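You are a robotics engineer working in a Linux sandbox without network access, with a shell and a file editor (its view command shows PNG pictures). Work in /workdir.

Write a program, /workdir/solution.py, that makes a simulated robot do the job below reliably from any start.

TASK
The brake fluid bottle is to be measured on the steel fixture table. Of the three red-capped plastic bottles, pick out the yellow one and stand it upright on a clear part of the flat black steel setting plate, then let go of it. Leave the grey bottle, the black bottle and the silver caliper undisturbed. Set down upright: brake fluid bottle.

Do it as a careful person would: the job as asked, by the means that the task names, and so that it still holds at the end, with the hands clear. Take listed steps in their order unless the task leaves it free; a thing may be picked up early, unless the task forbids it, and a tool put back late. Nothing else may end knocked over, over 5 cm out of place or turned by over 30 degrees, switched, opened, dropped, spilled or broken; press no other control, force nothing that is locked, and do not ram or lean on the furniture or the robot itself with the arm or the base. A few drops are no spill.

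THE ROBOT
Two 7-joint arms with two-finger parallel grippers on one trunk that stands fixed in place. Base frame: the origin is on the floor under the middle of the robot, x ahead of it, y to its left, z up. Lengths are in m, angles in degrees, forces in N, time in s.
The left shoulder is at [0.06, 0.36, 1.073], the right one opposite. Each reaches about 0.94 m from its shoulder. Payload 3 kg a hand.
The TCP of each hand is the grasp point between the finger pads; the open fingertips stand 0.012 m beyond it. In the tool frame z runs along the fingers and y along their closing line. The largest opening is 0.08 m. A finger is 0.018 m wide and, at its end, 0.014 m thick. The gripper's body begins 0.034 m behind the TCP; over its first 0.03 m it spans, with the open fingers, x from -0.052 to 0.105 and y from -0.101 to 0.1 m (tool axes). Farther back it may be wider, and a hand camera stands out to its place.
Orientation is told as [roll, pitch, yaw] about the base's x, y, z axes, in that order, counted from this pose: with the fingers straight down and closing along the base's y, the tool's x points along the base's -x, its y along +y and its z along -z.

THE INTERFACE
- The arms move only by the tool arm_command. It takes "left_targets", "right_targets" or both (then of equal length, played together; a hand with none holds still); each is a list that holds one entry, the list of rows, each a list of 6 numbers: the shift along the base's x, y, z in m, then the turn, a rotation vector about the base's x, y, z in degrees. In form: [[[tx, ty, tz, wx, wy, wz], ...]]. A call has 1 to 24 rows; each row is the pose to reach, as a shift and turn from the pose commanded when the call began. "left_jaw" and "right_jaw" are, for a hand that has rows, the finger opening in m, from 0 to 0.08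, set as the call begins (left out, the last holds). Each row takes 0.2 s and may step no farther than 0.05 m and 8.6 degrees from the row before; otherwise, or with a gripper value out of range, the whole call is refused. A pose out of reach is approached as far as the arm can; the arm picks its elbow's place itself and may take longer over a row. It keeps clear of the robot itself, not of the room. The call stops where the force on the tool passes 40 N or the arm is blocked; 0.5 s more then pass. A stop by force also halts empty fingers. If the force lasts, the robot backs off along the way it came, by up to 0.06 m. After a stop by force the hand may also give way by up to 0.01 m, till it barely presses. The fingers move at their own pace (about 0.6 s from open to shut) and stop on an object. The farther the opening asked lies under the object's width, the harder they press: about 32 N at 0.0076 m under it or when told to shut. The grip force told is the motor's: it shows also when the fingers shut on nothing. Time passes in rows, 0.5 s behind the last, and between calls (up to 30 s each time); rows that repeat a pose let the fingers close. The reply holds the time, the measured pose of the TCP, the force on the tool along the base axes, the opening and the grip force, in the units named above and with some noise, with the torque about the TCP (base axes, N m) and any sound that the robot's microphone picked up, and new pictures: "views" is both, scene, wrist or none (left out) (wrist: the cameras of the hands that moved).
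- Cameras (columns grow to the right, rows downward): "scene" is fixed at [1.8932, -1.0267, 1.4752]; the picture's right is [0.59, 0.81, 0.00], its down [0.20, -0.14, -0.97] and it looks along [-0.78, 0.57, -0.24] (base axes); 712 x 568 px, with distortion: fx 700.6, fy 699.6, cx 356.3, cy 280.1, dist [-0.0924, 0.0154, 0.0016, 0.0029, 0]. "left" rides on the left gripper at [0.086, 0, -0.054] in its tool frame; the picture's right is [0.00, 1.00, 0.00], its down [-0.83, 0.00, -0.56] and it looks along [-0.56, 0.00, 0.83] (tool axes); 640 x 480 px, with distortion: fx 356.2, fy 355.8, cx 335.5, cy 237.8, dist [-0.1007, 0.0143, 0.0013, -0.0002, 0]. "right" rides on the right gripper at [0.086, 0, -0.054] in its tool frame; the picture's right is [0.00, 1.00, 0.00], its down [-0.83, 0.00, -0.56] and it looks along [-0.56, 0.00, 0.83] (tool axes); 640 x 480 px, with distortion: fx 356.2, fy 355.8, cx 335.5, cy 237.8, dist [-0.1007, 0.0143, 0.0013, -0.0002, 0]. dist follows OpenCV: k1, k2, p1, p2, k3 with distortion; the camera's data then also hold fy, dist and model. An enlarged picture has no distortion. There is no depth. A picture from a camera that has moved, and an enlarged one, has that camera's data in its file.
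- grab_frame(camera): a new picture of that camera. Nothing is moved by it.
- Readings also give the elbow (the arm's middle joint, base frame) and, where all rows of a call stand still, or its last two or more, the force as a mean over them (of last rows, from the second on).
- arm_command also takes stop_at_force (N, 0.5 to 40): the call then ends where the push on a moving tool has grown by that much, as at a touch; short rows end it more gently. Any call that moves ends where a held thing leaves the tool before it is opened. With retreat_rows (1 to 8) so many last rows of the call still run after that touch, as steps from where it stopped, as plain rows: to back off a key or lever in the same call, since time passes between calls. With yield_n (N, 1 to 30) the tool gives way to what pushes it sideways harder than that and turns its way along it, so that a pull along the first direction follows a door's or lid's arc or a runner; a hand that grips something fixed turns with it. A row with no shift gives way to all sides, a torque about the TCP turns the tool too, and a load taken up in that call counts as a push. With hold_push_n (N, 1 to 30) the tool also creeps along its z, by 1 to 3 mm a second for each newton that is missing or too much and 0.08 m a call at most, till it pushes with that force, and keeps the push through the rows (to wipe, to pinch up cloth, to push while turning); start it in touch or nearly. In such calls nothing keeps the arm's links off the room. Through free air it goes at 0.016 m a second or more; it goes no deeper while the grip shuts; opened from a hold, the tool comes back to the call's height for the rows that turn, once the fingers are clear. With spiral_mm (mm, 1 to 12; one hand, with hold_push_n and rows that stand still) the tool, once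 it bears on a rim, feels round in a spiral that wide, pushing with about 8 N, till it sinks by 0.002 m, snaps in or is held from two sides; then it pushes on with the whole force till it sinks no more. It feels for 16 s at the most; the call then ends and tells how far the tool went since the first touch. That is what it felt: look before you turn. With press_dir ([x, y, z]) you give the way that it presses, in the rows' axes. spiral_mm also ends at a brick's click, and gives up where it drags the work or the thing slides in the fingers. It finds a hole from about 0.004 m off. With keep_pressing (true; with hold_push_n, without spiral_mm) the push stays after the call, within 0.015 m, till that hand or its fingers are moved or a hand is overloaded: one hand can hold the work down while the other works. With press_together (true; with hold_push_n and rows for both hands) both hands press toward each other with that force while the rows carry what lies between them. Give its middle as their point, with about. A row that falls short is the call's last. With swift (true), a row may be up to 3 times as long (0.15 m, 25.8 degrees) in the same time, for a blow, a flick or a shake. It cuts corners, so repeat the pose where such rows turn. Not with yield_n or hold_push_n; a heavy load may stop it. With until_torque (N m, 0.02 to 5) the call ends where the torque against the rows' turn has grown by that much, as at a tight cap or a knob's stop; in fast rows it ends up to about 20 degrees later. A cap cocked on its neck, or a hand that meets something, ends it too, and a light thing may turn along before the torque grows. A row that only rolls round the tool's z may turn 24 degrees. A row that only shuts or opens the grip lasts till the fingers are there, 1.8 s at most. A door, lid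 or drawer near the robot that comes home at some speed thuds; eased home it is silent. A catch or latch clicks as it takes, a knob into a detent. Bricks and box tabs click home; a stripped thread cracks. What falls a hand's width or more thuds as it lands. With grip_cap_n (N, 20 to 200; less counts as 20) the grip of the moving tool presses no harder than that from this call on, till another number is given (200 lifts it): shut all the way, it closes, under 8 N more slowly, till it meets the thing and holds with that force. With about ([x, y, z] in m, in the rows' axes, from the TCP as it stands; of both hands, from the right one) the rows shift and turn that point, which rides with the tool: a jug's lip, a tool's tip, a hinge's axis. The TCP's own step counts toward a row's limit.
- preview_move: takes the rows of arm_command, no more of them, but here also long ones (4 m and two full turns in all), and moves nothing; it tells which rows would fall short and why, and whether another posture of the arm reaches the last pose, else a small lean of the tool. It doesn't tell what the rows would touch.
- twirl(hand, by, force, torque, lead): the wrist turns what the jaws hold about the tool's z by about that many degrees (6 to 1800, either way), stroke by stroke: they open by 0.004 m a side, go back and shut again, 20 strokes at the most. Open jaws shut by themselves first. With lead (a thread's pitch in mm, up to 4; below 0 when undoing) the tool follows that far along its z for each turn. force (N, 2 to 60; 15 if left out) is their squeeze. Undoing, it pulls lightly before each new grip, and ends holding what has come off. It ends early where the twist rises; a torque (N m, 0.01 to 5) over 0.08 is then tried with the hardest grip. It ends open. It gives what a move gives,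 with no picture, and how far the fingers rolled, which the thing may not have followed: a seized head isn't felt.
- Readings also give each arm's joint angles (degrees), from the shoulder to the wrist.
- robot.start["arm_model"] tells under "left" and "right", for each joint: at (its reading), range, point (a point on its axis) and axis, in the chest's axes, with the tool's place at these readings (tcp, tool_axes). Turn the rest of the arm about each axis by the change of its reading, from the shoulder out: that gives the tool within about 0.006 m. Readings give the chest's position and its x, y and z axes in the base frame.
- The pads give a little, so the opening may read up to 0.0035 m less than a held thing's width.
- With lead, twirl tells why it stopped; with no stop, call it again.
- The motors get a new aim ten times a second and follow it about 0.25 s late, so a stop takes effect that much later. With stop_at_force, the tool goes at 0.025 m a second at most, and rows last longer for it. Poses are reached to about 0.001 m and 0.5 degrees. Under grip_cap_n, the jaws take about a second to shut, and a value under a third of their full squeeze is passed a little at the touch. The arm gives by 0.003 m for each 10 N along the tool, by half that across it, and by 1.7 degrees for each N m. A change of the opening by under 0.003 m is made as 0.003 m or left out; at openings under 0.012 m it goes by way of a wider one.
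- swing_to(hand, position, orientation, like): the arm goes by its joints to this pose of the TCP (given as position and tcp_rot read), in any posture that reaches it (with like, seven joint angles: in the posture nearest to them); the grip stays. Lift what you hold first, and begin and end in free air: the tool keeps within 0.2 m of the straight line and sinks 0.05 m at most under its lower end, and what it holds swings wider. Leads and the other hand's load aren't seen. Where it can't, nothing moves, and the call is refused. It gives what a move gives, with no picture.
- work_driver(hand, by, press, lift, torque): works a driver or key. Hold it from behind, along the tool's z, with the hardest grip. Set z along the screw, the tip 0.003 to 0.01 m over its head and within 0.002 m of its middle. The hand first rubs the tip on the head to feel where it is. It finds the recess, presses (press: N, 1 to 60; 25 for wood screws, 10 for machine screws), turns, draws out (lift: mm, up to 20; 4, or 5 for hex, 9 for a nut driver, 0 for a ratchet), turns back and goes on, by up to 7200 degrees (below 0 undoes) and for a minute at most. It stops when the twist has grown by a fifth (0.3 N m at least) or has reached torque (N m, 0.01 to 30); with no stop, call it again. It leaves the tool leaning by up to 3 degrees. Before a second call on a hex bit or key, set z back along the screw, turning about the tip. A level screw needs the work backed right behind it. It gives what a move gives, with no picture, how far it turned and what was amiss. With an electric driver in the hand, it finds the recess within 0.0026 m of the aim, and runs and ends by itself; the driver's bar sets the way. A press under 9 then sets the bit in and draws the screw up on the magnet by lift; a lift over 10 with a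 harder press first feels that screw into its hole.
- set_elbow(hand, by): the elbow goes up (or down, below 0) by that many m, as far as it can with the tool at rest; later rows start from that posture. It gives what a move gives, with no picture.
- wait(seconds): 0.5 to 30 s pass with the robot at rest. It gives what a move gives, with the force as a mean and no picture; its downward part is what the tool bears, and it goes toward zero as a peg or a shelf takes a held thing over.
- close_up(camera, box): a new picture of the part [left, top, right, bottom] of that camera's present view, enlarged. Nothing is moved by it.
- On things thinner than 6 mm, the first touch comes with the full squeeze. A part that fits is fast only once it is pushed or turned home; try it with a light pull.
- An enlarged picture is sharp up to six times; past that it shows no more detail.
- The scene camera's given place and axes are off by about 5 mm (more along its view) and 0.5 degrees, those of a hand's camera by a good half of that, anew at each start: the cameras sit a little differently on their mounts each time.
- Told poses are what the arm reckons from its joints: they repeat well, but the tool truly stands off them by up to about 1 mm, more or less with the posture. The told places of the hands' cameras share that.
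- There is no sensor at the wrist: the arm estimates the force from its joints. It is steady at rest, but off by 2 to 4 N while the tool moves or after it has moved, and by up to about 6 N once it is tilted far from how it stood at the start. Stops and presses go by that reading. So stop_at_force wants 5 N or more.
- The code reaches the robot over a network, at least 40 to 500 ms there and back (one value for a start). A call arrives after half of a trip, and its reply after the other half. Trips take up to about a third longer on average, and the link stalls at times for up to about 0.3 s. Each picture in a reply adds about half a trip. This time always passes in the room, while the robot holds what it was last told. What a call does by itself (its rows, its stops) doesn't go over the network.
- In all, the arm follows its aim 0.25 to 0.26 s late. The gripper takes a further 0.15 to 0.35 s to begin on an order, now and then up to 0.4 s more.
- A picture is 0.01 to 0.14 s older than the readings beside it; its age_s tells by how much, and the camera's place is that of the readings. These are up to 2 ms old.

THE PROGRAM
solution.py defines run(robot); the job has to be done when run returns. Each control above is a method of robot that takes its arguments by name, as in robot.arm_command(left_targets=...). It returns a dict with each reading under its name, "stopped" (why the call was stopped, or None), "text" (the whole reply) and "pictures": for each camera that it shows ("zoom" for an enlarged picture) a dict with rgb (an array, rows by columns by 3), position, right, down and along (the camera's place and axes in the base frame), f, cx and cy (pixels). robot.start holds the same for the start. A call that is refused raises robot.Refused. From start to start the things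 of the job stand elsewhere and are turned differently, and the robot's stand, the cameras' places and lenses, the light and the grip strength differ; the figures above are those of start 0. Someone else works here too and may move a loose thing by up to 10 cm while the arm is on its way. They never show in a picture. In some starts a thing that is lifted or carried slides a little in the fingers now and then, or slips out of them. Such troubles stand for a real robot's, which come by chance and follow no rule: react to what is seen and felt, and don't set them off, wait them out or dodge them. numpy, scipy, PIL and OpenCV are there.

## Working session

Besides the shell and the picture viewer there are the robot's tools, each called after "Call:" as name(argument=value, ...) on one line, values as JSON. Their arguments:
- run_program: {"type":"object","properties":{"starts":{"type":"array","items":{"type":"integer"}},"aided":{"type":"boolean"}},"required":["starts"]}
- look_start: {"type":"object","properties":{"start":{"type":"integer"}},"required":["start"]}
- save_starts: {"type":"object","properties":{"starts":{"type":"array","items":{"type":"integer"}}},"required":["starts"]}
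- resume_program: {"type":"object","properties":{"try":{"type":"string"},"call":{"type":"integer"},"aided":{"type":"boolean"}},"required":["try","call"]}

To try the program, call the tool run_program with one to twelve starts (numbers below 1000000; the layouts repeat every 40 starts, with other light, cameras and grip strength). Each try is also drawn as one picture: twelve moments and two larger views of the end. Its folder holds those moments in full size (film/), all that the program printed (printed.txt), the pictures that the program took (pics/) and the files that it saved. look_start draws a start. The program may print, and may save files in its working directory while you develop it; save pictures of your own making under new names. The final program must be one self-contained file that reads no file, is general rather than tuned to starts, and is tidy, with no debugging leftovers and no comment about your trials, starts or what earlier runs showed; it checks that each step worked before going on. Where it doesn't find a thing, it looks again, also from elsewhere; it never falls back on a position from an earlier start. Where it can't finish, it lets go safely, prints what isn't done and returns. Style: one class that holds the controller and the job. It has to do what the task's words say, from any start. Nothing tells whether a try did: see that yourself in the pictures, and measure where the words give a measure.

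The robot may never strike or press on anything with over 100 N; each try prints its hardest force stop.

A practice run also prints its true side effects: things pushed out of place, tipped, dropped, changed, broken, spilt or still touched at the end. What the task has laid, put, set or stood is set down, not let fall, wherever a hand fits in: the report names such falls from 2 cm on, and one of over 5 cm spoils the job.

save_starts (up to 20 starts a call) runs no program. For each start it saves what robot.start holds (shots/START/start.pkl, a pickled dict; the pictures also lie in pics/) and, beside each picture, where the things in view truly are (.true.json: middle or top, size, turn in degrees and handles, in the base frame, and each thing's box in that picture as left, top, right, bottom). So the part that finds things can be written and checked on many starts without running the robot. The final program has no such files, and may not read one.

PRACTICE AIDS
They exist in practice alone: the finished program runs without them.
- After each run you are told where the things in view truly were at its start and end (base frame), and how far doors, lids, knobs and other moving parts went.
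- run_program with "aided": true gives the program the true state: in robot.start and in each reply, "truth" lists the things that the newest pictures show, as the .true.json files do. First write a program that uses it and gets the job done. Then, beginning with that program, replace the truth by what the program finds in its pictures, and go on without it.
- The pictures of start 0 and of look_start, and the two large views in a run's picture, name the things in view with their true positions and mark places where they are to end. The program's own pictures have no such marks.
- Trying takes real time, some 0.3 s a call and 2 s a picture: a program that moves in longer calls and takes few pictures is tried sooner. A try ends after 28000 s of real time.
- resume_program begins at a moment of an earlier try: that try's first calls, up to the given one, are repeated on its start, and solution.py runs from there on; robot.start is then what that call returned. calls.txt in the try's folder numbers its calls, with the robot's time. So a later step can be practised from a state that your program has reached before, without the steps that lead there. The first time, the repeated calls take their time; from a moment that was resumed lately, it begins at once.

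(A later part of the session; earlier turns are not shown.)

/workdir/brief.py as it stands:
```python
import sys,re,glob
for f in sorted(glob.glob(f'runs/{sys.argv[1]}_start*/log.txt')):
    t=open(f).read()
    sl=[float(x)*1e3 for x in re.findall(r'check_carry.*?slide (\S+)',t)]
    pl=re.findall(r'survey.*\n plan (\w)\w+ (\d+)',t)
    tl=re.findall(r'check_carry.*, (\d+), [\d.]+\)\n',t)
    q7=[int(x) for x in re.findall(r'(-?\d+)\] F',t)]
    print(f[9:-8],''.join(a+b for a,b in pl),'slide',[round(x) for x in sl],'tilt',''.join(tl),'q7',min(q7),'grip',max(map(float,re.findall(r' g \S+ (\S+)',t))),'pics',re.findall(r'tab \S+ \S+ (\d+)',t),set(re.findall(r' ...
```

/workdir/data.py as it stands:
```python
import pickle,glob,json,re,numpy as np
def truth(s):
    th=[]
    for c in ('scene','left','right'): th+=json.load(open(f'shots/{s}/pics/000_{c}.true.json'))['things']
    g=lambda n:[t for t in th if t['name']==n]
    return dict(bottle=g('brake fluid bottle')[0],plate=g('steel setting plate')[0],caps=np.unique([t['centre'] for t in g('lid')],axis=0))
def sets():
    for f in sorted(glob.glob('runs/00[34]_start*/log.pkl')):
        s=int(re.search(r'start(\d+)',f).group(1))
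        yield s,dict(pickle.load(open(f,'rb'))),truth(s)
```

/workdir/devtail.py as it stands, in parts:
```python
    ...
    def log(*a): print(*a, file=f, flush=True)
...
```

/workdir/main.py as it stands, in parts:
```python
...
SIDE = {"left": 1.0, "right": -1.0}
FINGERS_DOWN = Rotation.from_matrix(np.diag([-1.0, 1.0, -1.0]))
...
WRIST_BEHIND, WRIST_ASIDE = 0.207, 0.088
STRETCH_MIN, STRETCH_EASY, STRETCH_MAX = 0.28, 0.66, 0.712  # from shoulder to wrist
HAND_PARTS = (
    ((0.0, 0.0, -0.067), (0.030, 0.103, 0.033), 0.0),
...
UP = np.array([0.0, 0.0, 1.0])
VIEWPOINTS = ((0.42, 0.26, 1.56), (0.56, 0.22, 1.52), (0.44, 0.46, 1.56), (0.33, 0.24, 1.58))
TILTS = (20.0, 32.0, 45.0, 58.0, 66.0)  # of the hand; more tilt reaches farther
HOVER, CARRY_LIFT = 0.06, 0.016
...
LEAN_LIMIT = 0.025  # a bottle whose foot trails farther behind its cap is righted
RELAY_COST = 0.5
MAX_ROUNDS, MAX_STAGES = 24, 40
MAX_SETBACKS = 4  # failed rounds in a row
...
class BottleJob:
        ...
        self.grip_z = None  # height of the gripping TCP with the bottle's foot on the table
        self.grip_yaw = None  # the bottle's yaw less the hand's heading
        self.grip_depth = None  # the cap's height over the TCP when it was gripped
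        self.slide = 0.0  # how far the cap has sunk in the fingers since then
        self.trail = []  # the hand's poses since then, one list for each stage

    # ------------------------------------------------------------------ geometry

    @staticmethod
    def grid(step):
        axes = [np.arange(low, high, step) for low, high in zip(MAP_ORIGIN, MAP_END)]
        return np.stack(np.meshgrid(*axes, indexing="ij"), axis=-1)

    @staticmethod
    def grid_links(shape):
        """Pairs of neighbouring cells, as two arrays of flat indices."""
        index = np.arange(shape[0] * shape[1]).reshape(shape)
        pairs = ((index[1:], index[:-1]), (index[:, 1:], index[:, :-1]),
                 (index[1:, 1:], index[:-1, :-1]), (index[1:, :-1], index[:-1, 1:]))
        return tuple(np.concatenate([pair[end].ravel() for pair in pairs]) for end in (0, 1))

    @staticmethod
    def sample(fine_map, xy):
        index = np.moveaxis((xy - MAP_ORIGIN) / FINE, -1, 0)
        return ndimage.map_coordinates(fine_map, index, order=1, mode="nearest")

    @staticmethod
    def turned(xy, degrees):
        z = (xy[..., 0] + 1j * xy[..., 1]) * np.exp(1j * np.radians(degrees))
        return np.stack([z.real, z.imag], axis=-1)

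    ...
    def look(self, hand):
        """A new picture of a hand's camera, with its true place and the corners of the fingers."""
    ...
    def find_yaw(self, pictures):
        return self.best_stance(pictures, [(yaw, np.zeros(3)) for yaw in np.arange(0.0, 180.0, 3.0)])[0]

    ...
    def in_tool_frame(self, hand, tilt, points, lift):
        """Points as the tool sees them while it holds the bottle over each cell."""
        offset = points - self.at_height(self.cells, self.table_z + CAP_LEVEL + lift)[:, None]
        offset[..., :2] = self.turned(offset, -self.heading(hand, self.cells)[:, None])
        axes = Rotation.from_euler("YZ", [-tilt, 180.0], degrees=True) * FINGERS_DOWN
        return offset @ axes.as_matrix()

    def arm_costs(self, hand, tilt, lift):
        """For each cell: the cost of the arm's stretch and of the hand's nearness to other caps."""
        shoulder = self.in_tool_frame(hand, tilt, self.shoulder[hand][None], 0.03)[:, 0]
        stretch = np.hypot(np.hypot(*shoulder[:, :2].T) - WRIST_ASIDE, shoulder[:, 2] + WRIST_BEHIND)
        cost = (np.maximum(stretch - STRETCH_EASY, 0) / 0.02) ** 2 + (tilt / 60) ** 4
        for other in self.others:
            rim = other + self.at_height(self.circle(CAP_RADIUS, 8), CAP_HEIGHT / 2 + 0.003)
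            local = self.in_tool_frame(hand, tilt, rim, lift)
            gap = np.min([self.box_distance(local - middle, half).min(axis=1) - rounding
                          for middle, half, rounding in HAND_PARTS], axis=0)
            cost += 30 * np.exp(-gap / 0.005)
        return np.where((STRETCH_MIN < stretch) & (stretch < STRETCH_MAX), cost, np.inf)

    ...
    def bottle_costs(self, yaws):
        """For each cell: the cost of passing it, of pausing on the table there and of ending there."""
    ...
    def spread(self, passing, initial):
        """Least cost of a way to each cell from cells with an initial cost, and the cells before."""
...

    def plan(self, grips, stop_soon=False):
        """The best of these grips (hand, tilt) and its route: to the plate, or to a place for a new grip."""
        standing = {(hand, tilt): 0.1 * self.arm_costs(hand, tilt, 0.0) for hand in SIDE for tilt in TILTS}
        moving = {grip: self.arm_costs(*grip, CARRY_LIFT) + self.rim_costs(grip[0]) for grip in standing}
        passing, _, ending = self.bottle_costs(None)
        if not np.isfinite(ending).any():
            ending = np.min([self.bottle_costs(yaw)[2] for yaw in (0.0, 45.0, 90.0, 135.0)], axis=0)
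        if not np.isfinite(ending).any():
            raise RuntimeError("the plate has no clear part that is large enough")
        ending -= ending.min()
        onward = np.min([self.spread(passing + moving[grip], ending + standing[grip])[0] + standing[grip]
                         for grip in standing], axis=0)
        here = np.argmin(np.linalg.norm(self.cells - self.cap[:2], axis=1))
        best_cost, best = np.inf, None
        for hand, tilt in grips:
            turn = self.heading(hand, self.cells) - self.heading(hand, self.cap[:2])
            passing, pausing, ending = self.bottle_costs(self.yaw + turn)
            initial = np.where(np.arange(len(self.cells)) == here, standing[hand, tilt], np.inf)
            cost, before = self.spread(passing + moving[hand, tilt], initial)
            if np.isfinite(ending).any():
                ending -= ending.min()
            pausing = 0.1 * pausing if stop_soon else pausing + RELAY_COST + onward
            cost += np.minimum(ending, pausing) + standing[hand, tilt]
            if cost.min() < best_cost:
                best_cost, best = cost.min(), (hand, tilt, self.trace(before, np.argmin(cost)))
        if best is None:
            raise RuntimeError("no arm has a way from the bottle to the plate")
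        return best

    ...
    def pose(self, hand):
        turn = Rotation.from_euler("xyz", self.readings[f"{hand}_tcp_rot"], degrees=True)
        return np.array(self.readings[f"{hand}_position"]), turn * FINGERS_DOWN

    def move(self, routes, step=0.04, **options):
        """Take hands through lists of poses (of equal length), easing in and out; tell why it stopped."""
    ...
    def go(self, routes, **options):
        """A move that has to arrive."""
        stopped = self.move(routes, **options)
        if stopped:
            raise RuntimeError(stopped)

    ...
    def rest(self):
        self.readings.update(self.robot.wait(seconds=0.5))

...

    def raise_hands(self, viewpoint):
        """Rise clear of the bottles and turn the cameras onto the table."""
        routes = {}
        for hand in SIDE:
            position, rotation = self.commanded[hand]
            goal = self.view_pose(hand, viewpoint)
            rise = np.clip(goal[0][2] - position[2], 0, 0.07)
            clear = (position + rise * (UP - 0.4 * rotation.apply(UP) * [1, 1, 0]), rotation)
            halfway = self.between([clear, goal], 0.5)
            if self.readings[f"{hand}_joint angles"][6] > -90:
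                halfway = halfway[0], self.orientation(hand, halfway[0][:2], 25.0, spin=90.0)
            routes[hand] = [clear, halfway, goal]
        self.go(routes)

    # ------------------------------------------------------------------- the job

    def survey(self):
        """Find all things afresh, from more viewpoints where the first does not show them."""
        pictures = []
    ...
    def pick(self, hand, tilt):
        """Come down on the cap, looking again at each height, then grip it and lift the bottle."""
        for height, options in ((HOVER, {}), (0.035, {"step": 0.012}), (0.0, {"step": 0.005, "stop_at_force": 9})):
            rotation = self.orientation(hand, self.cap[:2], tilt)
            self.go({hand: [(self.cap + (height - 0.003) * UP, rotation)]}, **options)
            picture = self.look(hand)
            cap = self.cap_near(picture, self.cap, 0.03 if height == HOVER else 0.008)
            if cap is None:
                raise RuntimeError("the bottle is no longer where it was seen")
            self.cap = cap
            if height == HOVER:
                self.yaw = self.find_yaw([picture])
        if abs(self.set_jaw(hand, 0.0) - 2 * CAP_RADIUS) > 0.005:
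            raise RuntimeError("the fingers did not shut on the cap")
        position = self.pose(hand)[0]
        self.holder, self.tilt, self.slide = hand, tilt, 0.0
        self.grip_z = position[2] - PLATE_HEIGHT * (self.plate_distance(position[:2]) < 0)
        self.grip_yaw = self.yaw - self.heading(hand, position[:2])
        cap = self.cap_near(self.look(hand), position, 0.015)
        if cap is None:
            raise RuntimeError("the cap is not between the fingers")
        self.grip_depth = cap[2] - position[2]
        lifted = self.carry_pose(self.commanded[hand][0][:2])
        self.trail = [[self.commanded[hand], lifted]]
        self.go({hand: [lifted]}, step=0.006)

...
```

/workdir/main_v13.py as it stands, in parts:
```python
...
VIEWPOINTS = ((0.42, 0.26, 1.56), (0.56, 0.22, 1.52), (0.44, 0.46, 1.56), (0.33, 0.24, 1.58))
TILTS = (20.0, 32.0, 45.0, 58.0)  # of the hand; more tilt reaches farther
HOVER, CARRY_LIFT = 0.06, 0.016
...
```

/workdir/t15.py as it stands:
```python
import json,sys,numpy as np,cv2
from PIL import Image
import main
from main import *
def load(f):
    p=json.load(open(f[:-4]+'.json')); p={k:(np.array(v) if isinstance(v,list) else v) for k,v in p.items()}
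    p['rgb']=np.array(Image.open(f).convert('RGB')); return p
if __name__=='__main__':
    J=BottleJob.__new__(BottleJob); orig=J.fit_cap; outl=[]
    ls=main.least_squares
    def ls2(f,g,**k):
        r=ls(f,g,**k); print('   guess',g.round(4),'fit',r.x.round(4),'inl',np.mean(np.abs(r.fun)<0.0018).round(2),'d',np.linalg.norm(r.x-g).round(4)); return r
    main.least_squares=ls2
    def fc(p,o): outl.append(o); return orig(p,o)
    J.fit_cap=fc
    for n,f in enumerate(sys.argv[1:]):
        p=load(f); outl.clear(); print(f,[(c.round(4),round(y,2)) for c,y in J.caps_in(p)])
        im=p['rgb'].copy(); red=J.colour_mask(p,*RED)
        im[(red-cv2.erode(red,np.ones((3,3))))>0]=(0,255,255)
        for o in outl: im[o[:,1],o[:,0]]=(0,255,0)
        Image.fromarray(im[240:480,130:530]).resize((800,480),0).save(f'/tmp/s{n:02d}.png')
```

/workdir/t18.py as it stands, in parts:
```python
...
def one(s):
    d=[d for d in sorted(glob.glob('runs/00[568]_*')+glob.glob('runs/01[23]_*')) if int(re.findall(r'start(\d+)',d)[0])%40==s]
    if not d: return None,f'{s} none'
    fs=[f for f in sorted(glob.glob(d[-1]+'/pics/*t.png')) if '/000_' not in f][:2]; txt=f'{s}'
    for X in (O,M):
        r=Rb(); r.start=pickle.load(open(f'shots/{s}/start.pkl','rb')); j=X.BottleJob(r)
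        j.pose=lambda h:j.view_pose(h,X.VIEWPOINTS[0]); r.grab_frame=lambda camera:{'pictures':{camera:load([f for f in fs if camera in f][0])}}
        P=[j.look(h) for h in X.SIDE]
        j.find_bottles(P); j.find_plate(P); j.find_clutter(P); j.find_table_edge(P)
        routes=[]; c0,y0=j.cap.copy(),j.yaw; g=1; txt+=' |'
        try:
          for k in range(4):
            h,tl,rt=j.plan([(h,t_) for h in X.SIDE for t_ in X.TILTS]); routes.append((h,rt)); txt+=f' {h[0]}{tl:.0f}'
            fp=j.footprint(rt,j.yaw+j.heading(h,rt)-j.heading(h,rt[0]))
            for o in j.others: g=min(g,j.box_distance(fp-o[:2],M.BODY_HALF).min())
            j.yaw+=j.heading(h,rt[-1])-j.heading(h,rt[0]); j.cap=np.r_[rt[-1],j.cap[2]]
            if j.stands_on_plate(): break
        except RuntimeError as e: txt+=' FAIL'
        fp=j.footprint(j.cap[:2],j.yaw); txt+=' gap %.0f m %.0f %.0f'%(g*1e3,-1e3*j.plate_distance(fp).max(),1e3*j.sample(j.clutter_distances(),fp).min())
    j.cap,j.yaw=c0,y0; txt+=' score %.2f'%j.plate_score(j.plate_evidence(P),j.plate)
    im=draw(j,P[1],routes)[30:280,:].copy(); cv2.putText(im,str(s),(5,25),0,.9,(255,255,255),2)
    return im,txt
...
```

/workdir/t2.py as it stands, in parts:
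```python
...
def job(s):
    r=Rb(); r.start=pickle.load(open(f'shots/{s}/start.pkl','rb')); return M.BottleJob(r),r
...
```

```bash
cd /workdir && python - <<'EOF'
import re,glob,numpy as np
A=[]
for f in glob.glob('runs/0*/log.txt'):
    q=np.array([eval(x) for x in re.findall(r'\] (\[[-\d, ]+\]) F',open(f).read())])
    if len(q): A.append((q[:,5].min(),np.abs(q[:,4]).max(),np.abs(q[:,0]).max(),f[5:-8]))
A.sort(); print([tuple(map(str,a)) for a in A[:14]])
s=open('main.py').read()
def rep(a,b):
    global s
    assert s.count(a)==1,a
    s=s.replace(a,b)
rep("""STRETCH_MIN, STRETCH_EASY, STRETCH_MAX = 0.28, 0.66, 0.712  # from shoulder to wrist
""","""UPPER_ARM, FOREARM, FOREARM_SLANT = 0.3266, 0.3928, 12.1  # between the joints; slant in degrees
STRETCH_MIN, STRETCH_EASY, STRETCH_MAX = 0.28, 0.66, 0.712  # from shoulder to wrist
WRIST_BEND_MIN = 3.0  # degrees; at zero the wrist folds over
""")
rep("TILTS = (20.0, 32.0, 45.0, 58.0, 66.0)","TILTS = (20.0, 32.0, 45.0, 58.0)")
rep("RELAY_COST = 0.5\n","RELAY_COST, MAX_RELAYS = 0.5, 2\n")
rep('''    def arm_costs(self, hand, tilt, lift):
        """For each cell: the cost of the arm's stretch and of the hand's nearness to other caps."""
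        shoulder = self.in_tool_frame(hand, tilt, self.shoulder[hand][None], 0.03)[:, 0]
        stretch = np.hypot(np.hypot(*shoulder[:, :2].T) - WRIST_ASIDE, shoulder[:, 2] + WRIST_BEHIND)
''','''    def arm_shapes(self, hand, tilt):
        """For each cell: the arm's stretch and, with the elbow up, the bend of its wrist."""
        shoulder = self.in_tool_frame(hand, tilt, self.shoulder[hand][None], 0.03)[:, 0]
        aside, behind = np.hypot(*shoulder[:, :2].T) - WRIST_ASIDE, -shoulder[:, 2] - WRIST_BEHIND
        stretch = np.hypot(aside, behind)
        cosine = (FOREARM ** 2 + stretch ** 2 - UPPER_ARM ** 2) / (2 * FOREARM * stretch)
        return stretch, np.degrees(np.arctan2(aside, behind) - np.arccos(np.minimum(cosine, 1))) - FOREARM_SLANT

    def arm_costs(self, hand, tilt, lift):
        """For each cell: the cost of the arm's stretch and of the hand's nearness to other caps."""
        stretch, bend = self.arm_shapes(hand, tilt)
''')
rep("np.where((STRETCH_MIN < stretch) & (stretch < STRETCH_MAX), cost, np.inf)","np.where((STRETCH_MIN < stretch) & (stretch < STRETCH_MAX) & (bend > WRIST_BEND_MIN), cost, np.inf)")
rep('''    def plan(self, grips, stop_soon=False):
''','''    def onward_costs(self, standing, moving):
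        """For each cell: the least cost of taking the bottle from there to the plate with new grips."""
        passing, pausing, ending = self.bottle_costs(None)
        if not np.isfinite(ending).any():
            ending = np.min([self.bottle_costs(yaw)[2] for yaw in (0.0, 45.0, 90.0, 135.0)], axis=0)
        if not np.isfinite(ending).any():
            raise RuntimeError("the plate has no clear part that is large enough")
        onward = np.full(len(self.cells), np.inf)
        for _ in range(MAX_RELAYS):
            goal = np.minimum(ending - ending.min(), pausing + RELAY_COST + onward)
            onward = np.min([self.spread(passing + moving[grip], goal + standing[grip])[0] + standing[grip]
                             for grip in standing], axis=0)
        return onward

    def plan(self, grips, stop_soon=False):
''')
a=s.index("        passing, _, ending = self.bottle_costs(None)"); b=s.index("        best_cost, best = np.inf, None")
s=s[:a]+'''        onward = self.onward_costs(standing, moving)
        away = np.linalg.norm(self.cells - self.cap[:2], axis=1)
        starting = np.where(away < 0.015, 500 * away, np.inf)  # the nearest cell that is within reach
'''+s[b:]
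rep('''            initial = np.where(np.arange(len(self.cells)) == here, standing[hand, tilt], np.inf)
            cost, before = self.spread(passing + moving[hand, tilt], initial)
''','''            cost, before = self.spread(passing + moving[hand, tilt], starting + standing[hand, tilt])
''')
rep('''    def raise_hands(self, viewpoint):
''','''    @staticmethod
    def drawn_back(position, rotation, rise):
        """The pose that much higher and, by the hand's tilt, a little nearer to the robot."""
        return position + rise * (UP - 0.4 * rotation.apply(UP) * [1, 1, 0]), rotation

    def unfold(self, hand, position, rotation):
        """Swing an arm to this pose if its wrist has folded over and it is well above the bottles."""
        if self.readings[f"{hand}_joint angles"][5] < 0 and self.pose(hand)[0][2] > self.cap[2] + 0.1:
            angles = (rotation * FINGERS_DOWN.inv()).as_euler("xyz", degrees=True)
            self.readings.update(self.robot.swing_to(
                hand=hand, position=position.tolist(), orientation=angles.tolist(), like=VIEW_POSTURE))
            self.commanded[hand] = self.pose(hand)

    def raise_hands(self, viewpoint):
''')
rep('''            rise = np.clip(goal[0][2] - position[2], 0, 0.07)
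            clear = (position + rise * (UP - 0.4 * rotation.apply(UP) * [1, 1, 0]), rotation)
''','''            clear = self.drawn_back(position, rotation, np.clip(goal[0][2] - position[2], 0, 0.07))
''')
rep('''            routes[hand] = [clear, halfway, goal]
        self.go(routes)
''','''            routes[hand] = [clear, halfway, goal]
        stopped = self.move(routes)
        if stopped:
            for hand in SIDE:
                self.unfold(hand, *routes[hand][-1])
            raise RuntimeError(stopped)
''')
rep("self.pose(hand)[0][2] > self.cap[2] + 0.1:","self.pose(hand)[0][2] > position[2] - 0.3:")
rep("and it is well above the bottles.","and it has risen clear of the bottles.")
rep('''TILTS = (''','''VIEW_POSTURE = [35.0, -43.0, -5.0, 105.0, -25.0, 65.0, -160.0]  # joint angles with the elbow up
TILTS = (''')
rep('''            self.go({hand: [(self.cap + (height - 0.003) * UP, rotation)]}, **options)
            picture = self.look(hand)
''','''            self.go({hand: [self.drawn_back(self.cap - 0.003 * UP, rotation, height)]}, **options)
            picture = self.look(hand)
''')
rep('''                self.yaw = self.find_yaw([picture])
        if abs''','''                self.yaw = self.find_yaw([picture])
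                self.rest()
                self.commanded[hand] = self.pose(hand)
        if abs''')
open('main.py','w').write(s)
EOF
python - <<'EOF'
import sys; sys.path.insert(0,'/workdir')
import os; os.chdir('/workdir')
from t2 import job
import numpy as np
j,r=job(30); j.table_z=.9
for t in (45.,58.):
    st,b=j.arm_shapes('left',t)
    print(t,[(x,round(b[np.argmin(np.linalg.norm(j.cells-[x,.3],axis=1))],1).item()) for x in (.5,.55,.6,.67,.76,.8,.87,.9,.92,.98)])
EOF
time OMP_NUM_THREADS=1 python t18.py | awk -F'|' '{a=$2; b=$3; sub(/score.*/,"",b); if (a!=b) print}'; cat main.py devtail.py > solution.py; cat runs/017_start70/calls.txt | tail -8
```

```text
[('-33', '164', '160', '017_start110'), ('-33', '164', '161', '017_start70'), ('5', '37', '55', '010_start82'), ('6', '34', '48', '005_start42'), ('6', '58', '55', '006_start55'), ('6', '59', '58', '010_start55'), ('7', '68', '71', '016_start30'), ('8', '31', '45', '008_start82'), ('8', '31', '46', '011_start82'), ('8', '51', '46', '011_start80'), ('8', '51', '53', '005_start40'), ('8', '52', '50', '009_start56'), ('8', '52', '54', '008_start56'), ('9', '27', '40', '006_start47')]
45.0 [(0.5, 12.2), (0.55, 9.3), (0.6, 8.1), (0.67, 8.6), (0.76, 12.2), (0.8, 14.8), (0.87, 21.2), (0.9, 25.1), (0.92, 28.2), (0.98, 45.9)]
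58.0 [(0.5, -9.1), (0.55, -11.9), (0.6, -12.8), (0.67, -11.9), (0.76, -7.8), (0.8, -5.1), (0.87, 1.2), (0.9, 4.7), (0.92, 7.4), (0.98, 20.7)]
30 | FAIL gap 1000 m -512 519 | l58 l32 r20 gap 38 m 44 37 score 0.56
36 75.2 s wait
37 78.0 s arm_command
38 81.3 s arm_command
39 82.1 s arm_command
40 83.0 s arm_command
41 83.8 s arm_command
42 84.6 s arm_command
43 85.4 s arm_command
real	2m46.518s
user	4m45.561s
sys	0m20.003s
```

```bash
cd /workdir && python - <<'EOF'
s=open('main.py').read()
def rep(a,b):
    global s
    assert s.count(a)==1,a
    s=s.replace(a,b)
rep("def arm_shapes(self, hand, tilt):","def arm_shapes(self, hand, tilt, lift):")
rep("self.shoulder[hand][None], 0.03)","self.shoulder[hand][None], lift)")
rep("        stretch, bend = self.arm_shapes(hand, tilt)\n","""        stretch, _ = self.arm_shapes(hand, tilt, 0.03)
        _, bend = self.arm_shapes(hand, tilt, 0.0)
""")
rep("WRIST_BEND_MIN = 3.0","WRIST_BEND_MIN = 2.5")
open('main.py','w').write(s)
from t2 import job
import numpy as np
j,r=job(30)
for j.table_z in (.89,.9):
  for t in (45.,58.):
    st,b=j.arm_shapes('left',t,0)
    print(t,[(x,round(b[np.argmin(np.linalg.norm(j.cells-[x,.3],axis=1))],1).item()) for x in (.5,.55,.6,.67,.76,.8,.87,.9,.92,.98)])
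EOF
cat main.py devtail.py > solution.py
```

```text
45.0 [(0.5, 4.4), (0.55, 2.0), (0.6, 1.4), (0.67, 2.6), (0.76, 6.9), (0.8, 9.8), (0.87, 16.4), (0.9, 20.2), (0.92, 23.3), (0.98, 42.8)]
58.0 [(0.5, -18.0), (0.55, -19.9), (0.6, -19.9), (0.67, -17.9), (0.76, -12.9), (0.8, -9.9), (0.87, -3.3), (0.9, 0.3), (0.92, 3.1), (0.98, 15.6)]
45.0 [(0.5, 6.4), (0.55, 3.8), (0.6, 3.1), (0.67, 4.1), (0.76, 8.2), (0.8, 11.0), (0.87, 17.6), (0.9, 21.4), (0.92, 24.5), (0.98, 43.6)]
58.0 [(0.5, -15.7), (0.55, -17.8), (0.6, -18.1), (0.67, -16.4), (0.76, -11.7), (0.8, -8.7), (0.87, -2.2), (0.9, 1.4), (0.92, 4.2), (0.98, 16.8)]
```

Call:
resume_program(try="017_start70", call=37, aided=true)

```text
start 70: the program ran to its end; ended at 216 s after 72 calls; force stops 0; side effects: none; picture: runs/018_start70/film.png
truly, at the start (base frame, m): brake fluid bottle middle [0.977, 0.303, 1.011], turned 0.0 degrees; steel setting plate middle [0.812, -0.323, 0.909], turned -4.0 degrees; lid middle [0.744, -0.04, 1.115], turned 0.0 degrees; motor oil bottle middle [0.744, -0.04, 1.011], turned 0.0 degrees; lid middle [0.744, 0.1, 1.115], turned 0.0 degrees
truly, at the end (base frame, m): brake fluid bottle middle [0.778, -0.261, 1.029], turned -52.0 degrees; steel setting plate middle [0.812, -0.323, 0.909], turned -4.0 degrees
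truly, parts that move: fixture power switch turns from 0 (shut) to 90 (open) degrees: 0 at the start, 0 to 0 on the way, 0 at the end; fixture test button slides from 0 (shut) to 5 (open) mm: -0 at the start, -0 to -0 on the way, -0 at the end; caliper slide slides from 0 (shut) to 140 (open) mm: 0 at the start, 0 to 0 on the way, 0 at the end
Starting over: the left hand fell short
The bottle has slid in the fingers; it is set down at the next safe place.
Done: the brake fluid bottle stands upright on a clear part of the plate.
```

Call:
run_program(starts=[70,110], aided=true)

```text
start 70: the program ran to its end; ended at 272 s after 147 calls; force stops 0; side effects: none; picture: runs/019_start70/film.png
truly, at the start (base frame, m): brake fluid bottle middle [0.977, 0.303, 1.011], turned 0.0 degrees; steel setting plate middle [0.812, -0.323, 0.909], turned -4.0 degrees; lid middle [0.744, -0.04, 1.115], turned 0.0 degrees; motor oil bottle middle [0.744, -0.04, 1.011], turned 0.0 degrees; lid middle [0.744, 0.1, 1.115], turned 0.0 degrees
truly, at the end (base frame, m): brake fluid bottle middle [0.78, -0.259, 1.029], turned -51.0 degrees; steel setting plate middle [0.812, -0.323, 0.909], turned -4.0 degrees
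truly, parts that move: fixture power switch turns from 0 (shut) to 90 (open) degrees: 0 at the start, 0 to 0 on the way, 0 at the end; fixture test button slides from 0 (shut) to 5 (open) mm: -0 at the start, -0 to -0 on the way, -0 at the end; arbor press lever turns from 0 (shut) to 85 (open) degrees: -0 at the start, -0 to -0 on the way, -0 at the end; front toggle clamp turns from 0 (shut) to 80 (open) degrees: -0 at the start, -0 to -0 on the way, -0 at the end; caliper slide slides from 0 (shut) to 140 (open) mm: 0 at the start, 0 to 0 on the way, 0 at the end
The bottle has slid in the fingers; it is set down at the next safe place.
Starting over: stopped in row 6 (left hand): the held thing left the tool; the commanded pose is now the measured one
The bottle has slid in the fingers; it is set down at the next safe place.
The bottle has slid in the fingers; it is set down at the next safe place.
Done: the brake fluid bottle stands upright on a clear part of the plate.

start 110: the program ran to its end; ended at 241 s after 129 calls; force stops 0; side effects: none; picture: runs/019_start110/film.png
truly, at the start (base frame, m): brake fluid bottle middle [0.977, 0.303, 1.011], turned 0.0 degrees; steel setting plate middle [0.812, -0.323, 0.909], turned -4.0 degrees; lid middle [0.744, -0.04, 1.115], turned 0.0 degrees; motor oil bottle middle [0.744, -0.04, 1.011], turned 0.0 degrees; lid middle [0.744, 0.1, 1.115], turned 0.0 degrees; motor oil bottle middle [0.744, 0.1, 1.011], turned 0.0 degrees; caliper slide middle [0.796, -0.389, 0.923], slid to 0.0 (shut 0.0, open 0.14)
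truly, at the end (base frame, m): brake fluid bottle middle [0.779, -0.259, 1.029], turned -51.0 degrees; steel setting plate middle [0.812, -0.323, 0.909], turned -4.0 degrees
truly, parts that move: caliper slide slides from 0 (shut) to 140 (open) mm: 0 at the start, 0 to 0 on the way, 0 at the end; fixture power switch turns from 0 (shut) to 90 (open) degrees: 0 at the start, 0 to 0 on the way, 0 at the end; fixture test button slides from 0 (shut) to 5 (open) mm: -0 at the start, -0 to -0 on the way, -0 at the end; arbor press lever turns from 0 (shut) to 85 (open) degrees: -0 at the start, -0 to -0 on the way, -0 at the end; front toggle clamp turns from 0 (shut) to 80 (open) degrees: -0 at the start, -0 to -0 on the way, -0 at the end
The bottle has slid in the fingers; it is set down at the next safe place.
The bottle has slid in the fingers; it is set down at the next safe place.
Done: the brake fluid bottle stands upright on a clear part of the plate.
```

```bash
cd /workdir && cp main.py solution.py; ls runs | tail -3; python brief.py 019; grep -v wait runs/019_start70/log.txt | sed -E 's/plate \[.*clut [0-9]+//' | cut -c1-150 | sed -n 5,26p;  head -8 runs/018*/log.txt | cut -c1-150
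```

```text
018_start70
019_start110
019_start70
start110 l58l45r20r20 slide [22, 22, 0, 0, 0, 1, 0, 15, 0, 0, 0, 0, 0, 0] tilt 01000100000000 q7 -177 grip 30.6 pics ['2', '12', '26', '36', '54'] 
start70 l58l58l45l20r20 slide [22, 0, 23, 22, 0, 20, 0, 0, 1, 0, 0, 1, 1, 1, 2] tilt 210001000000101 q7 -176 grip 29.5 pics ['2', '10', '22', '32', '44', '62'] 
survey cap [0.97, 0.301, 1.118] 0.0 slide 0.0  tab 0.901 0.477 2 ([0.977, 0.303, 1.011], 0.0, 0, 0.9)
 plan left 58.0 [0.91, 0.3] 
   mv l 16.0 19 [0.9496, 0.3005, 1.1759] [9, 44, -9, 63, -9, 16, -162] F [0.1, -0.6, 0.9] g 0.0799 0.0  
   mv l 19.0 5 [0.9639, 0.3015, 1.1462] [9, 49, -9, 58, -10, 16, -161] F [2.2, 0.9, 1.6] g 0.0799 0.2  
   mv l 21.9 10 [0.9768, 0.303, 1.111] [8, 55, -9, 53, -10, 15, -160] F [1.8, 0.5, 1.9] g 0.0799 0.1  
   mv l 24.5 5 [0.9768, 0.3029, 1.1107] [8, 55, -8, 53, -10, 15, -161] F [2.1, -0.1, 1.7] g 0.0389 29.3  
   mv l 26.4 5 [0.9764, 0.302, 1.131] [8, 54, -8, 51, -10, 17, -161] F [2.5, -1.4, 3.4] g 0.0386 29.0  
pick cap [0.977, 0.303, 1.114] 0.0 slide 0.0  ([0.977, 0.303, 1.011], 0.0, 0, 0.9)
check_carry cap [0.977, 0.303, 1.112] -0.058 slide 0.022  ([0.977, 0.299, 1.012], 1.0, 2, 0.9)
 plan left 58.0 [0.93, 0.3] {'stop_soon': np.True_}
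   mv l 32.5 6 [0.9769, 0.3034, 1.1486] [7, 54, -7, 49, -10, 20, -162] F [1.6, 2.0, 0.3] g 0.0 22.8 stopped in row 6 (left hand): the held thing left 
   mv l 34.8 5 [0.9769, 0.3033, 1.1486] [7, 54, -7, 49, -10, 20, -162] F [1.5, 2.1, 0.4] g 0.0799 0.1  
   mv l 39.4 20 [0.4199, 0.2597, 1.5601] [18, -42, 1, 106, -10, 63, -169] F [1.8, 0.7, 0.0] g 0.0799 0.0  
   mv r 39.4 20 [0.4203, -0.26, 1.5603] [41, -43, -9, 105, -28, 67, -157] F [-0.1, 1.2, 0.5] g 0.0799 0.1  
survey cap [0.971, 0.299, 1.117] 0.0 slide 0.022  tab 0.9 0.477 10 ([0.977, 0.301, 1.012], 1.0, 0, 0.9)
 plan left 58.0 [0.91, 0.3] 
   mv l 47.7 19 [0.9509, 0.2976, 1.1741] [8, 44, -7, 62, -13, 17, -160] F [2.1, 0.7, 0.1] g 0.0799 0.2  
   mv l 50.7 5 [0.9639, 0.3011, 1.1452] [7, 49, -7, 58, -13, 16, -159] F [2.1, -0.8, 0.7] g 0.0799 0.1  
   mv l 53.6 10 [0.9762, 0.3013, 1.1097] [7, 55, -6, 53, -13, 15, -159] F [2.2, -0.8, 0.9] g 0.0799 0.0  
   mv l 56.2 5 [0.9761, 0.3008, 1.1099] [7, 55, -6, 53, -13, 15, -159] F [2.9, -1.3, 1.7] g 0.0386 28.9  
   mv l 58.8 5 [0.9761, 0.3002, 1.1264] [6, 54, -6, 51, -13, 18, -159] F [1.3, 0.5, -9.3] g 0.0386 28.8  
pick cap [0.976, 0.301, 1.114] 3.0 slide 0.0  ([0.977, 0.301, 1.012], 1.0, 0, 0.9)
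   mv l 81.3 15 [0.5243, 0.2198, 1.288] [158, 24, -151, 111, -163, -33, -6] F [1.8, 0.0, 1.6] g 0.0799 0.2  
   mv r 81.3 15 [0.42, -0.2603, 1.56] [41, -43, -9, 104, -28, 67, -157] F [-1.5, -0.3, 0.8] g 0.0799 0.1  
survey RAISED the left hand fell short 
   mv l 88.9 3 [0.4192, 0.26, 1.5601] [36, -43, -6, 105, -24, 66, -159] F [1.7, -0.6, 0.6] g 0.0799 0.0  
   mv r 88.9 3 [0.42, -0.2601, 1.5601] [41, -43, -9, 104, -28, 67, -157] F [-0.4, 0.5, -0.3] g 0.0799 0.1  
survey cap [0.587, 0.203, 1.115] 168.0 slide 0.0 plate [0.8, -0.319, -4.492] oth [[0.74, 0.101], [0.74, -0.038]] clut 1028 tab 0.9 0.477 2 ([0.589, 0.
 plan right 20.0 [0.77, -0.26] 
   mv r 97.2 18 [0.5797, 0.1978, 1.1726] [51, 27, -4, 72, -1, 61, -171] F [-2.6, 0.3, 0.2] g 0.0799 0.0  
```

```bash
cd /workdir && cmp main.py solution.py && diff main_v13.py main.py; awk 'length>120' main.py; sed -e 's/for X in (O,M):/for X,dz in ((M,-0.01),(M,0.0)):/' -e 's/^        routes=\[\]; c0/        j.table_z+=dz; routes=[]; c0/' t18.py > t19.py && time OMP_NUM_THREADS=1 python t19.py | sed 's/ score.*//'
```

```text
28c28,30
< STRETCH_MIN, STRETCH_EASY, STRETCH_MAX = 0.28, 0.66, 0.708  # from shoulder to wrist
---
> UPPER_ARM, FOREARM, FOREARM_SLANT = 0.3266, 0.3928, 12.1  # between the joints; slant in degrees
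> STRETCH_MIN, STRETCH_EASY, STRETCH_MAX = 0.28, 0.66, 0.712  # from shoulder to wrist
> WRIST_BEND_MIN = 2.5  # degrees; at zero the wrist folds over
33a36
>     ((-WRIST_ASIDE, 0.0, -WRIST_BEHIND - 0.080), (0.0, 0.080, 0.080), 0.050),
41a45
> VIEW_POSTURE = [35.0, -43.0, -5.0, 105.0, -25.0, 65.0, -160.0]  # joint angles with the elbow up
47c51
< RELAY_COST = 0.5
---
> RELAY_COST, MAX_RELAYS = 0.5, 2
231,232c235,236
<     def fit_cap(self, picture, outline):
<         """Middle of the upright cap that has this outline, or None if no cap has it."""
---
>     def fit_cap(self, picture, outline, agreement):
>         """Middle of the upright cap that agrees with that much of this outline, or None if none does."""
250c254
<         fits = np.mean(np.abs(fit.fun) < tolerance) > 0.75 and np.linalg.norm(fit.x - guess) < 0.35 * distance
---
>         fits = np.mean(np.abs(fit.fun) < tolerance) > agreement and np.linalg.norm(fit.x - guess) < 0.35 * distance
254c258
<     def caps_in(self, picture):
---
>     def caps_in(self, picture, agreement=0.75):
260a265
>         surely_red = cv2.erode(red, np.ones((5, 5), np.uint8)) > 0  # also where it lies in shade
267,268c272,273
<             half_red = around & (redness > 0.5 * np.median(redness[around & (red > 0)]))
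<             hull = cv2.convexHull(cv2.findNonZero(half_red.astype(np.uint8)))
---
>             half_red = redness > 0.5 * np.median(redness[around & (red > 0)])
>             hull = cv2.convexHull(cv2.findNonZero((around & (half_red | surely_red)).astype(np.uint8)))
272c277
<             cap = self.fit_cap(picture, outline[inside]) if inside.mean() > 0.65 else None
---
>             cap = self.fit_cap(picture, outline[inside], agreement) if inside.mean() > agreement - 0.1 else None
469a475,482
>     def arm_shapes(self, hand, tilt, lift):
>         """For each cell: the arm's stretch and, with the elbow up, the bend of its wrist."""
>         shoulder = self.in_tool_frame(hand, tilt, self.shoulder[hand][None], lift)[:, 0]
>         aside, behind = np.hypot(*shoulder[:, :2].T) - WRIST_ASIDE, -shoulder[:, 2] - WRIST_BEHIND
>         stretch = np.hypot(aside, behind)
>         cosine = (FOREARM ** 2 + stretch ** 2 - UPPER_ARM ** 2) / (2 * FOREARM * stretch)
>         return stretch, np.degrees(np.arctan2(aside, behind) - np.arccos(np.minimum(cosine, 1))) - FOREARM_SLANT
> 
472,473c485,486
<         shoulder = self.in_tool_frame(hand, tilt, self.shoulder[hand][None], 0.03)[:, 0]
<         stretch = np.hypot(np.hypot(*shoulder[:, :2].T) - WRIST_ASIDE, shoulder[:, 2] + WRIST_BEHIND)
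---
>         stretch, _ = self.arm_shapes(hand, tilt, 0.03)
>         _, bend = self.arm_shapes(hand, tilt, 0.0)
481c494
<         return np.where((STRETCH_MIN < stretch) & (stretch < STRETCH_MAX), cost, np.inf)
---
>         return np.where((STRETCH_MIN < stretch) & (stretch < STRETCH_MAX) & (bend > WRIST_BEND_MIN), cost, np.inf)
519,523c532,534
<     def plan(self, grips, stop_soon=False):
<         """The best of these grips (hand, tilt) and its route: to the plate, or to a place for a new grip."""
<         standing = {(hand, tilt): 0.1 * self.arm_costs(hand, tilt, 0.0) for hand in SIDE for tilt in TILTS}
<         moving = {grip: self.arm_costs(*grip, CARRY_LIFT) + self.rim_costs(grip[0]) for grip in standing}
<         passing, _, ending = self.bottle_costs(None)
---
>     def onward_costs(self, standing, moving):
>         """For each cell: the least cost of taking the bottle from there to the plate with new grips."""
>         passing, pausing, ending = self.bottle_costs(None)
528,531c539,552
<         ending -= ending.min()
<         onward = np.min([self.spread(passing + moving[grip], ending + standing[grip])[0] + standing[grip]
<                          for grip in standing], axis=0)
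<         here = np.argmin(np.linalg.norm(self.cells - self.cap[:2], axis=1))
---
>         onward = np.full(len(self.cells), np.inf)
>         for _ in range(MAX_RELAYS):
>             goal = np.minimum(ending - ending.min(), pausing + RELAY_COST + onward)
>             onward = np.min([self.spread(passing + moving[grip], goal + standing[grip])[0] + standing[grip]
>                              for grip in standing], axis=0)
>         return onward
> 
>     def plan(self, grips, stop_soon=False):
>         """The best of these grips (hand, tilt) and its route: to the plate, or to a place for a new grip."""
>         standing = {(hand, tilt): 0.1 * self.arm_costs(hand, tilt, 0.0) for hand in SIDE for tilt in TILTS}
>         moving = {grip: self.arm_costs(*grip, CARRY_LIFT) + self.rim_costs(grip[0]) for grip in standing}
>         onward = self.onward_costs(standing, moving)
>         away = np.linalg.norm(self.cells - self.cap[:2], axis=1)
>         starting = np.where(away < 0.015, 500 * away, np.inf)  # the nearest cell that is within reach
536,537c557
<             initial = np.where(np.arange(len(self.cells)) == here, standing[hand, tilt], np.inf)
<             cost, before = self.spread(passing + moving[hand, tilt], initial)
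---
>             cost, before = self.spread(passing + moving[hand, tilt], starting + standing[hand, tilt])
626a647,659
>     @staticmethod
>     def drawn_back(position, rotation, rise):
>         """The pose that much higher and, by the hand's tilt, a little nearer to the robot."""
>         return position + rise * (UP - 0.4 * rotation.apply(UP) * [1, 1, 0]), rotation
> 
>     def unfold(self, hand, position, rotation):
>         """Swing an arm to this pose if its wrist has folded over and it has risen clear of the bottles."""
>         if self.readings[f"{hand}_joint angles"][5] < 0 and self.pose(hand)[0][2] > position[2] - 0.3:
>             angles = (rotation * FINGERS_DOWN.inv()).as_euler("xyz", degrees=True)
>             self.readings.update(self.robot.swing_to(
>                 hand=hand, position=position.tolist(), orientation=angles.tolist(), like=VIEW_POSTURE))
>             self.commanded[hand] = self.pose(hand)
> 
633,634c666
<             rise = np.clip(goal[0][2] - position[2], 0, 0.07)
<             clear = (position + rise * (UP - 0.4 * rotation.apply(UP) * [1, 1, 0]), rotation)
---
>             clear = self.drawn_back(position, rotation, np.clip(goal[0][2] - position[2], 0, 0.07))
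639c671,675
<         self.go(routes)
---
>         stopped = self.move(routes)
>         if stopped:
>             for hand in SIDE:
>                 self.unfold(hand, *routes[hand][-1])
>             raise RuntimeError(stopped)
670c706,707
<         caps = [cap for cap, _ in self.caps_in(picture) if np.linalg.norm(cap - place) < within]
---
>         """The cap that is expected at this place; shade or glare may spoil half of its outline."""
>         caps = [cap for cap, _ in self.caps_in(picture, agreement=0.5) if np.linalg.norm(cap - place) < within]
677c714
<             self.go({hand: [(self.cap + (height - 0.003) * UP, rotation)]}, **options)
---
>             self.go({hand: [self.drawn_back(self.cap - 0.003 * UP, rotation, height)]}, **options)
684a722,723
>                 self.rest()
>                 self.commanded[hand] = self.pose(hand)
0 | l32 gap 39 m 53 52 | l45 gap 60 m 53 52
1 | l45 r45 gap 40 m 47 43 | l45 r45 gap 40 m 48 43
2 | l45 gap 36 m 49 60 | l45 gap 36 m 45 64
3 | l32 gap 60 m 40 39 | l32 gap 57 m 40 39
4 | l32 gap 54 m 49 51 | l32 gap 54 m 49 51
5 | r20 gap 40 m 47 50 | r20 gap 40 m 47 50
6 | l20 r20 gap 40 m 42 49 | l20 r20 gap 40 m 42 49
7 | r45 gap 27 m 50 51 | r45 gap 27 m 50 51
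8 | l32 r20 gap 55 m 44 45 | l32 r20 gap 55 m 44 45
9 | r32 gap 62 m 49 43 | r32 gap 62 m 49 43
10 | r32 gap 42 m 47 57 | r45 gap 51 m 47 57
11 | l45 gap 30 m 47 62 | l45 gap 30 m 47 62
12 | l20 gap 53 m 51 44 | l20 gap 53 m 51 44
13 | r45 gap 39 m 48 50 | r45 gap 39 m 48 50
14 | l20 r32 gap 74 m 52 54 | l20 r32 gap 74 m 52 54
15 | l32 gap 59 m 48 53 | l45 gap 59 m 48 53
16 | l32 gap 43 m 50 57 | l45 gap 51 m 54 52
17 | l32 gap 38 m 39 41 | l32 gap 38 m 39 41
18 | r20 gap 32 m 53 52 | r20 gap 32 m 53 52
19 | l20 r20 gap 52 m 54 55 | l20 r20 gap 52 m 54 55
20 | l20 r45 gap 73 m 53 52 | l20 r45 gap 73 m 53 52
21 | r32 gap 52 m 43 44 | l45 gap 53 m 43 44
22 | l32 gap 48 m 41 40 | l32 gap 48 m 41 40
23 | r45 gap 43 m 44 45 | r45 gap 44 m 44 45
24 | l32 gap 42 m 49 59 | l45 gap 40 m 49 59
25 | r20 gap 33 m 44 40 | r45 gap 40 m 44 40
26 | r32 gap 50 m 41 41 | r32 gap 50 m 41 41
27 | l32 r32 gap 41 m 42 38 | l45 r32 gap 42 m 42 38
28 | l20 r20 gap 61 m 44 48 | l20 r20 gap 61 m 44 48
29 | l32 gap 50 m 46 46 | l32 gap 50 m 46 46
30 | l58 l45 r32 gap 40 m 37 46 | l58 l45 r20 gap 38 m 44 37
31 | r20 gap 41 m 44 48 | r20 gap 41 m 44 48
32 | l20 gap 63 m 43 47 | l20 gap 63 m 43 47
33 | l32 gap 47 m 43 36 | l32 gap 47 m 43 36
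34 | l32 gap 44 m 48 46 | l32 gap 38 m 43 51
35 | l20 r20 gap 57 m 52 53 | l20 r20 gap 56 m 52 52
36 | l32 gap 33 m 41 47 | l45 gap 48 m 41 47
37 | r20 gap 45 m 53 52 | r20 gap 45 m 53 52
38 | l20 r32 gap 55 m 56 50 | l32 r32 gap 59 m 56 51
39 | l32 r32 gap 42 m 47 43 | l32 r32 gap 34 m 47 43
real	3m0.608s
user	5m16.662s
sys	0m21.092s
```

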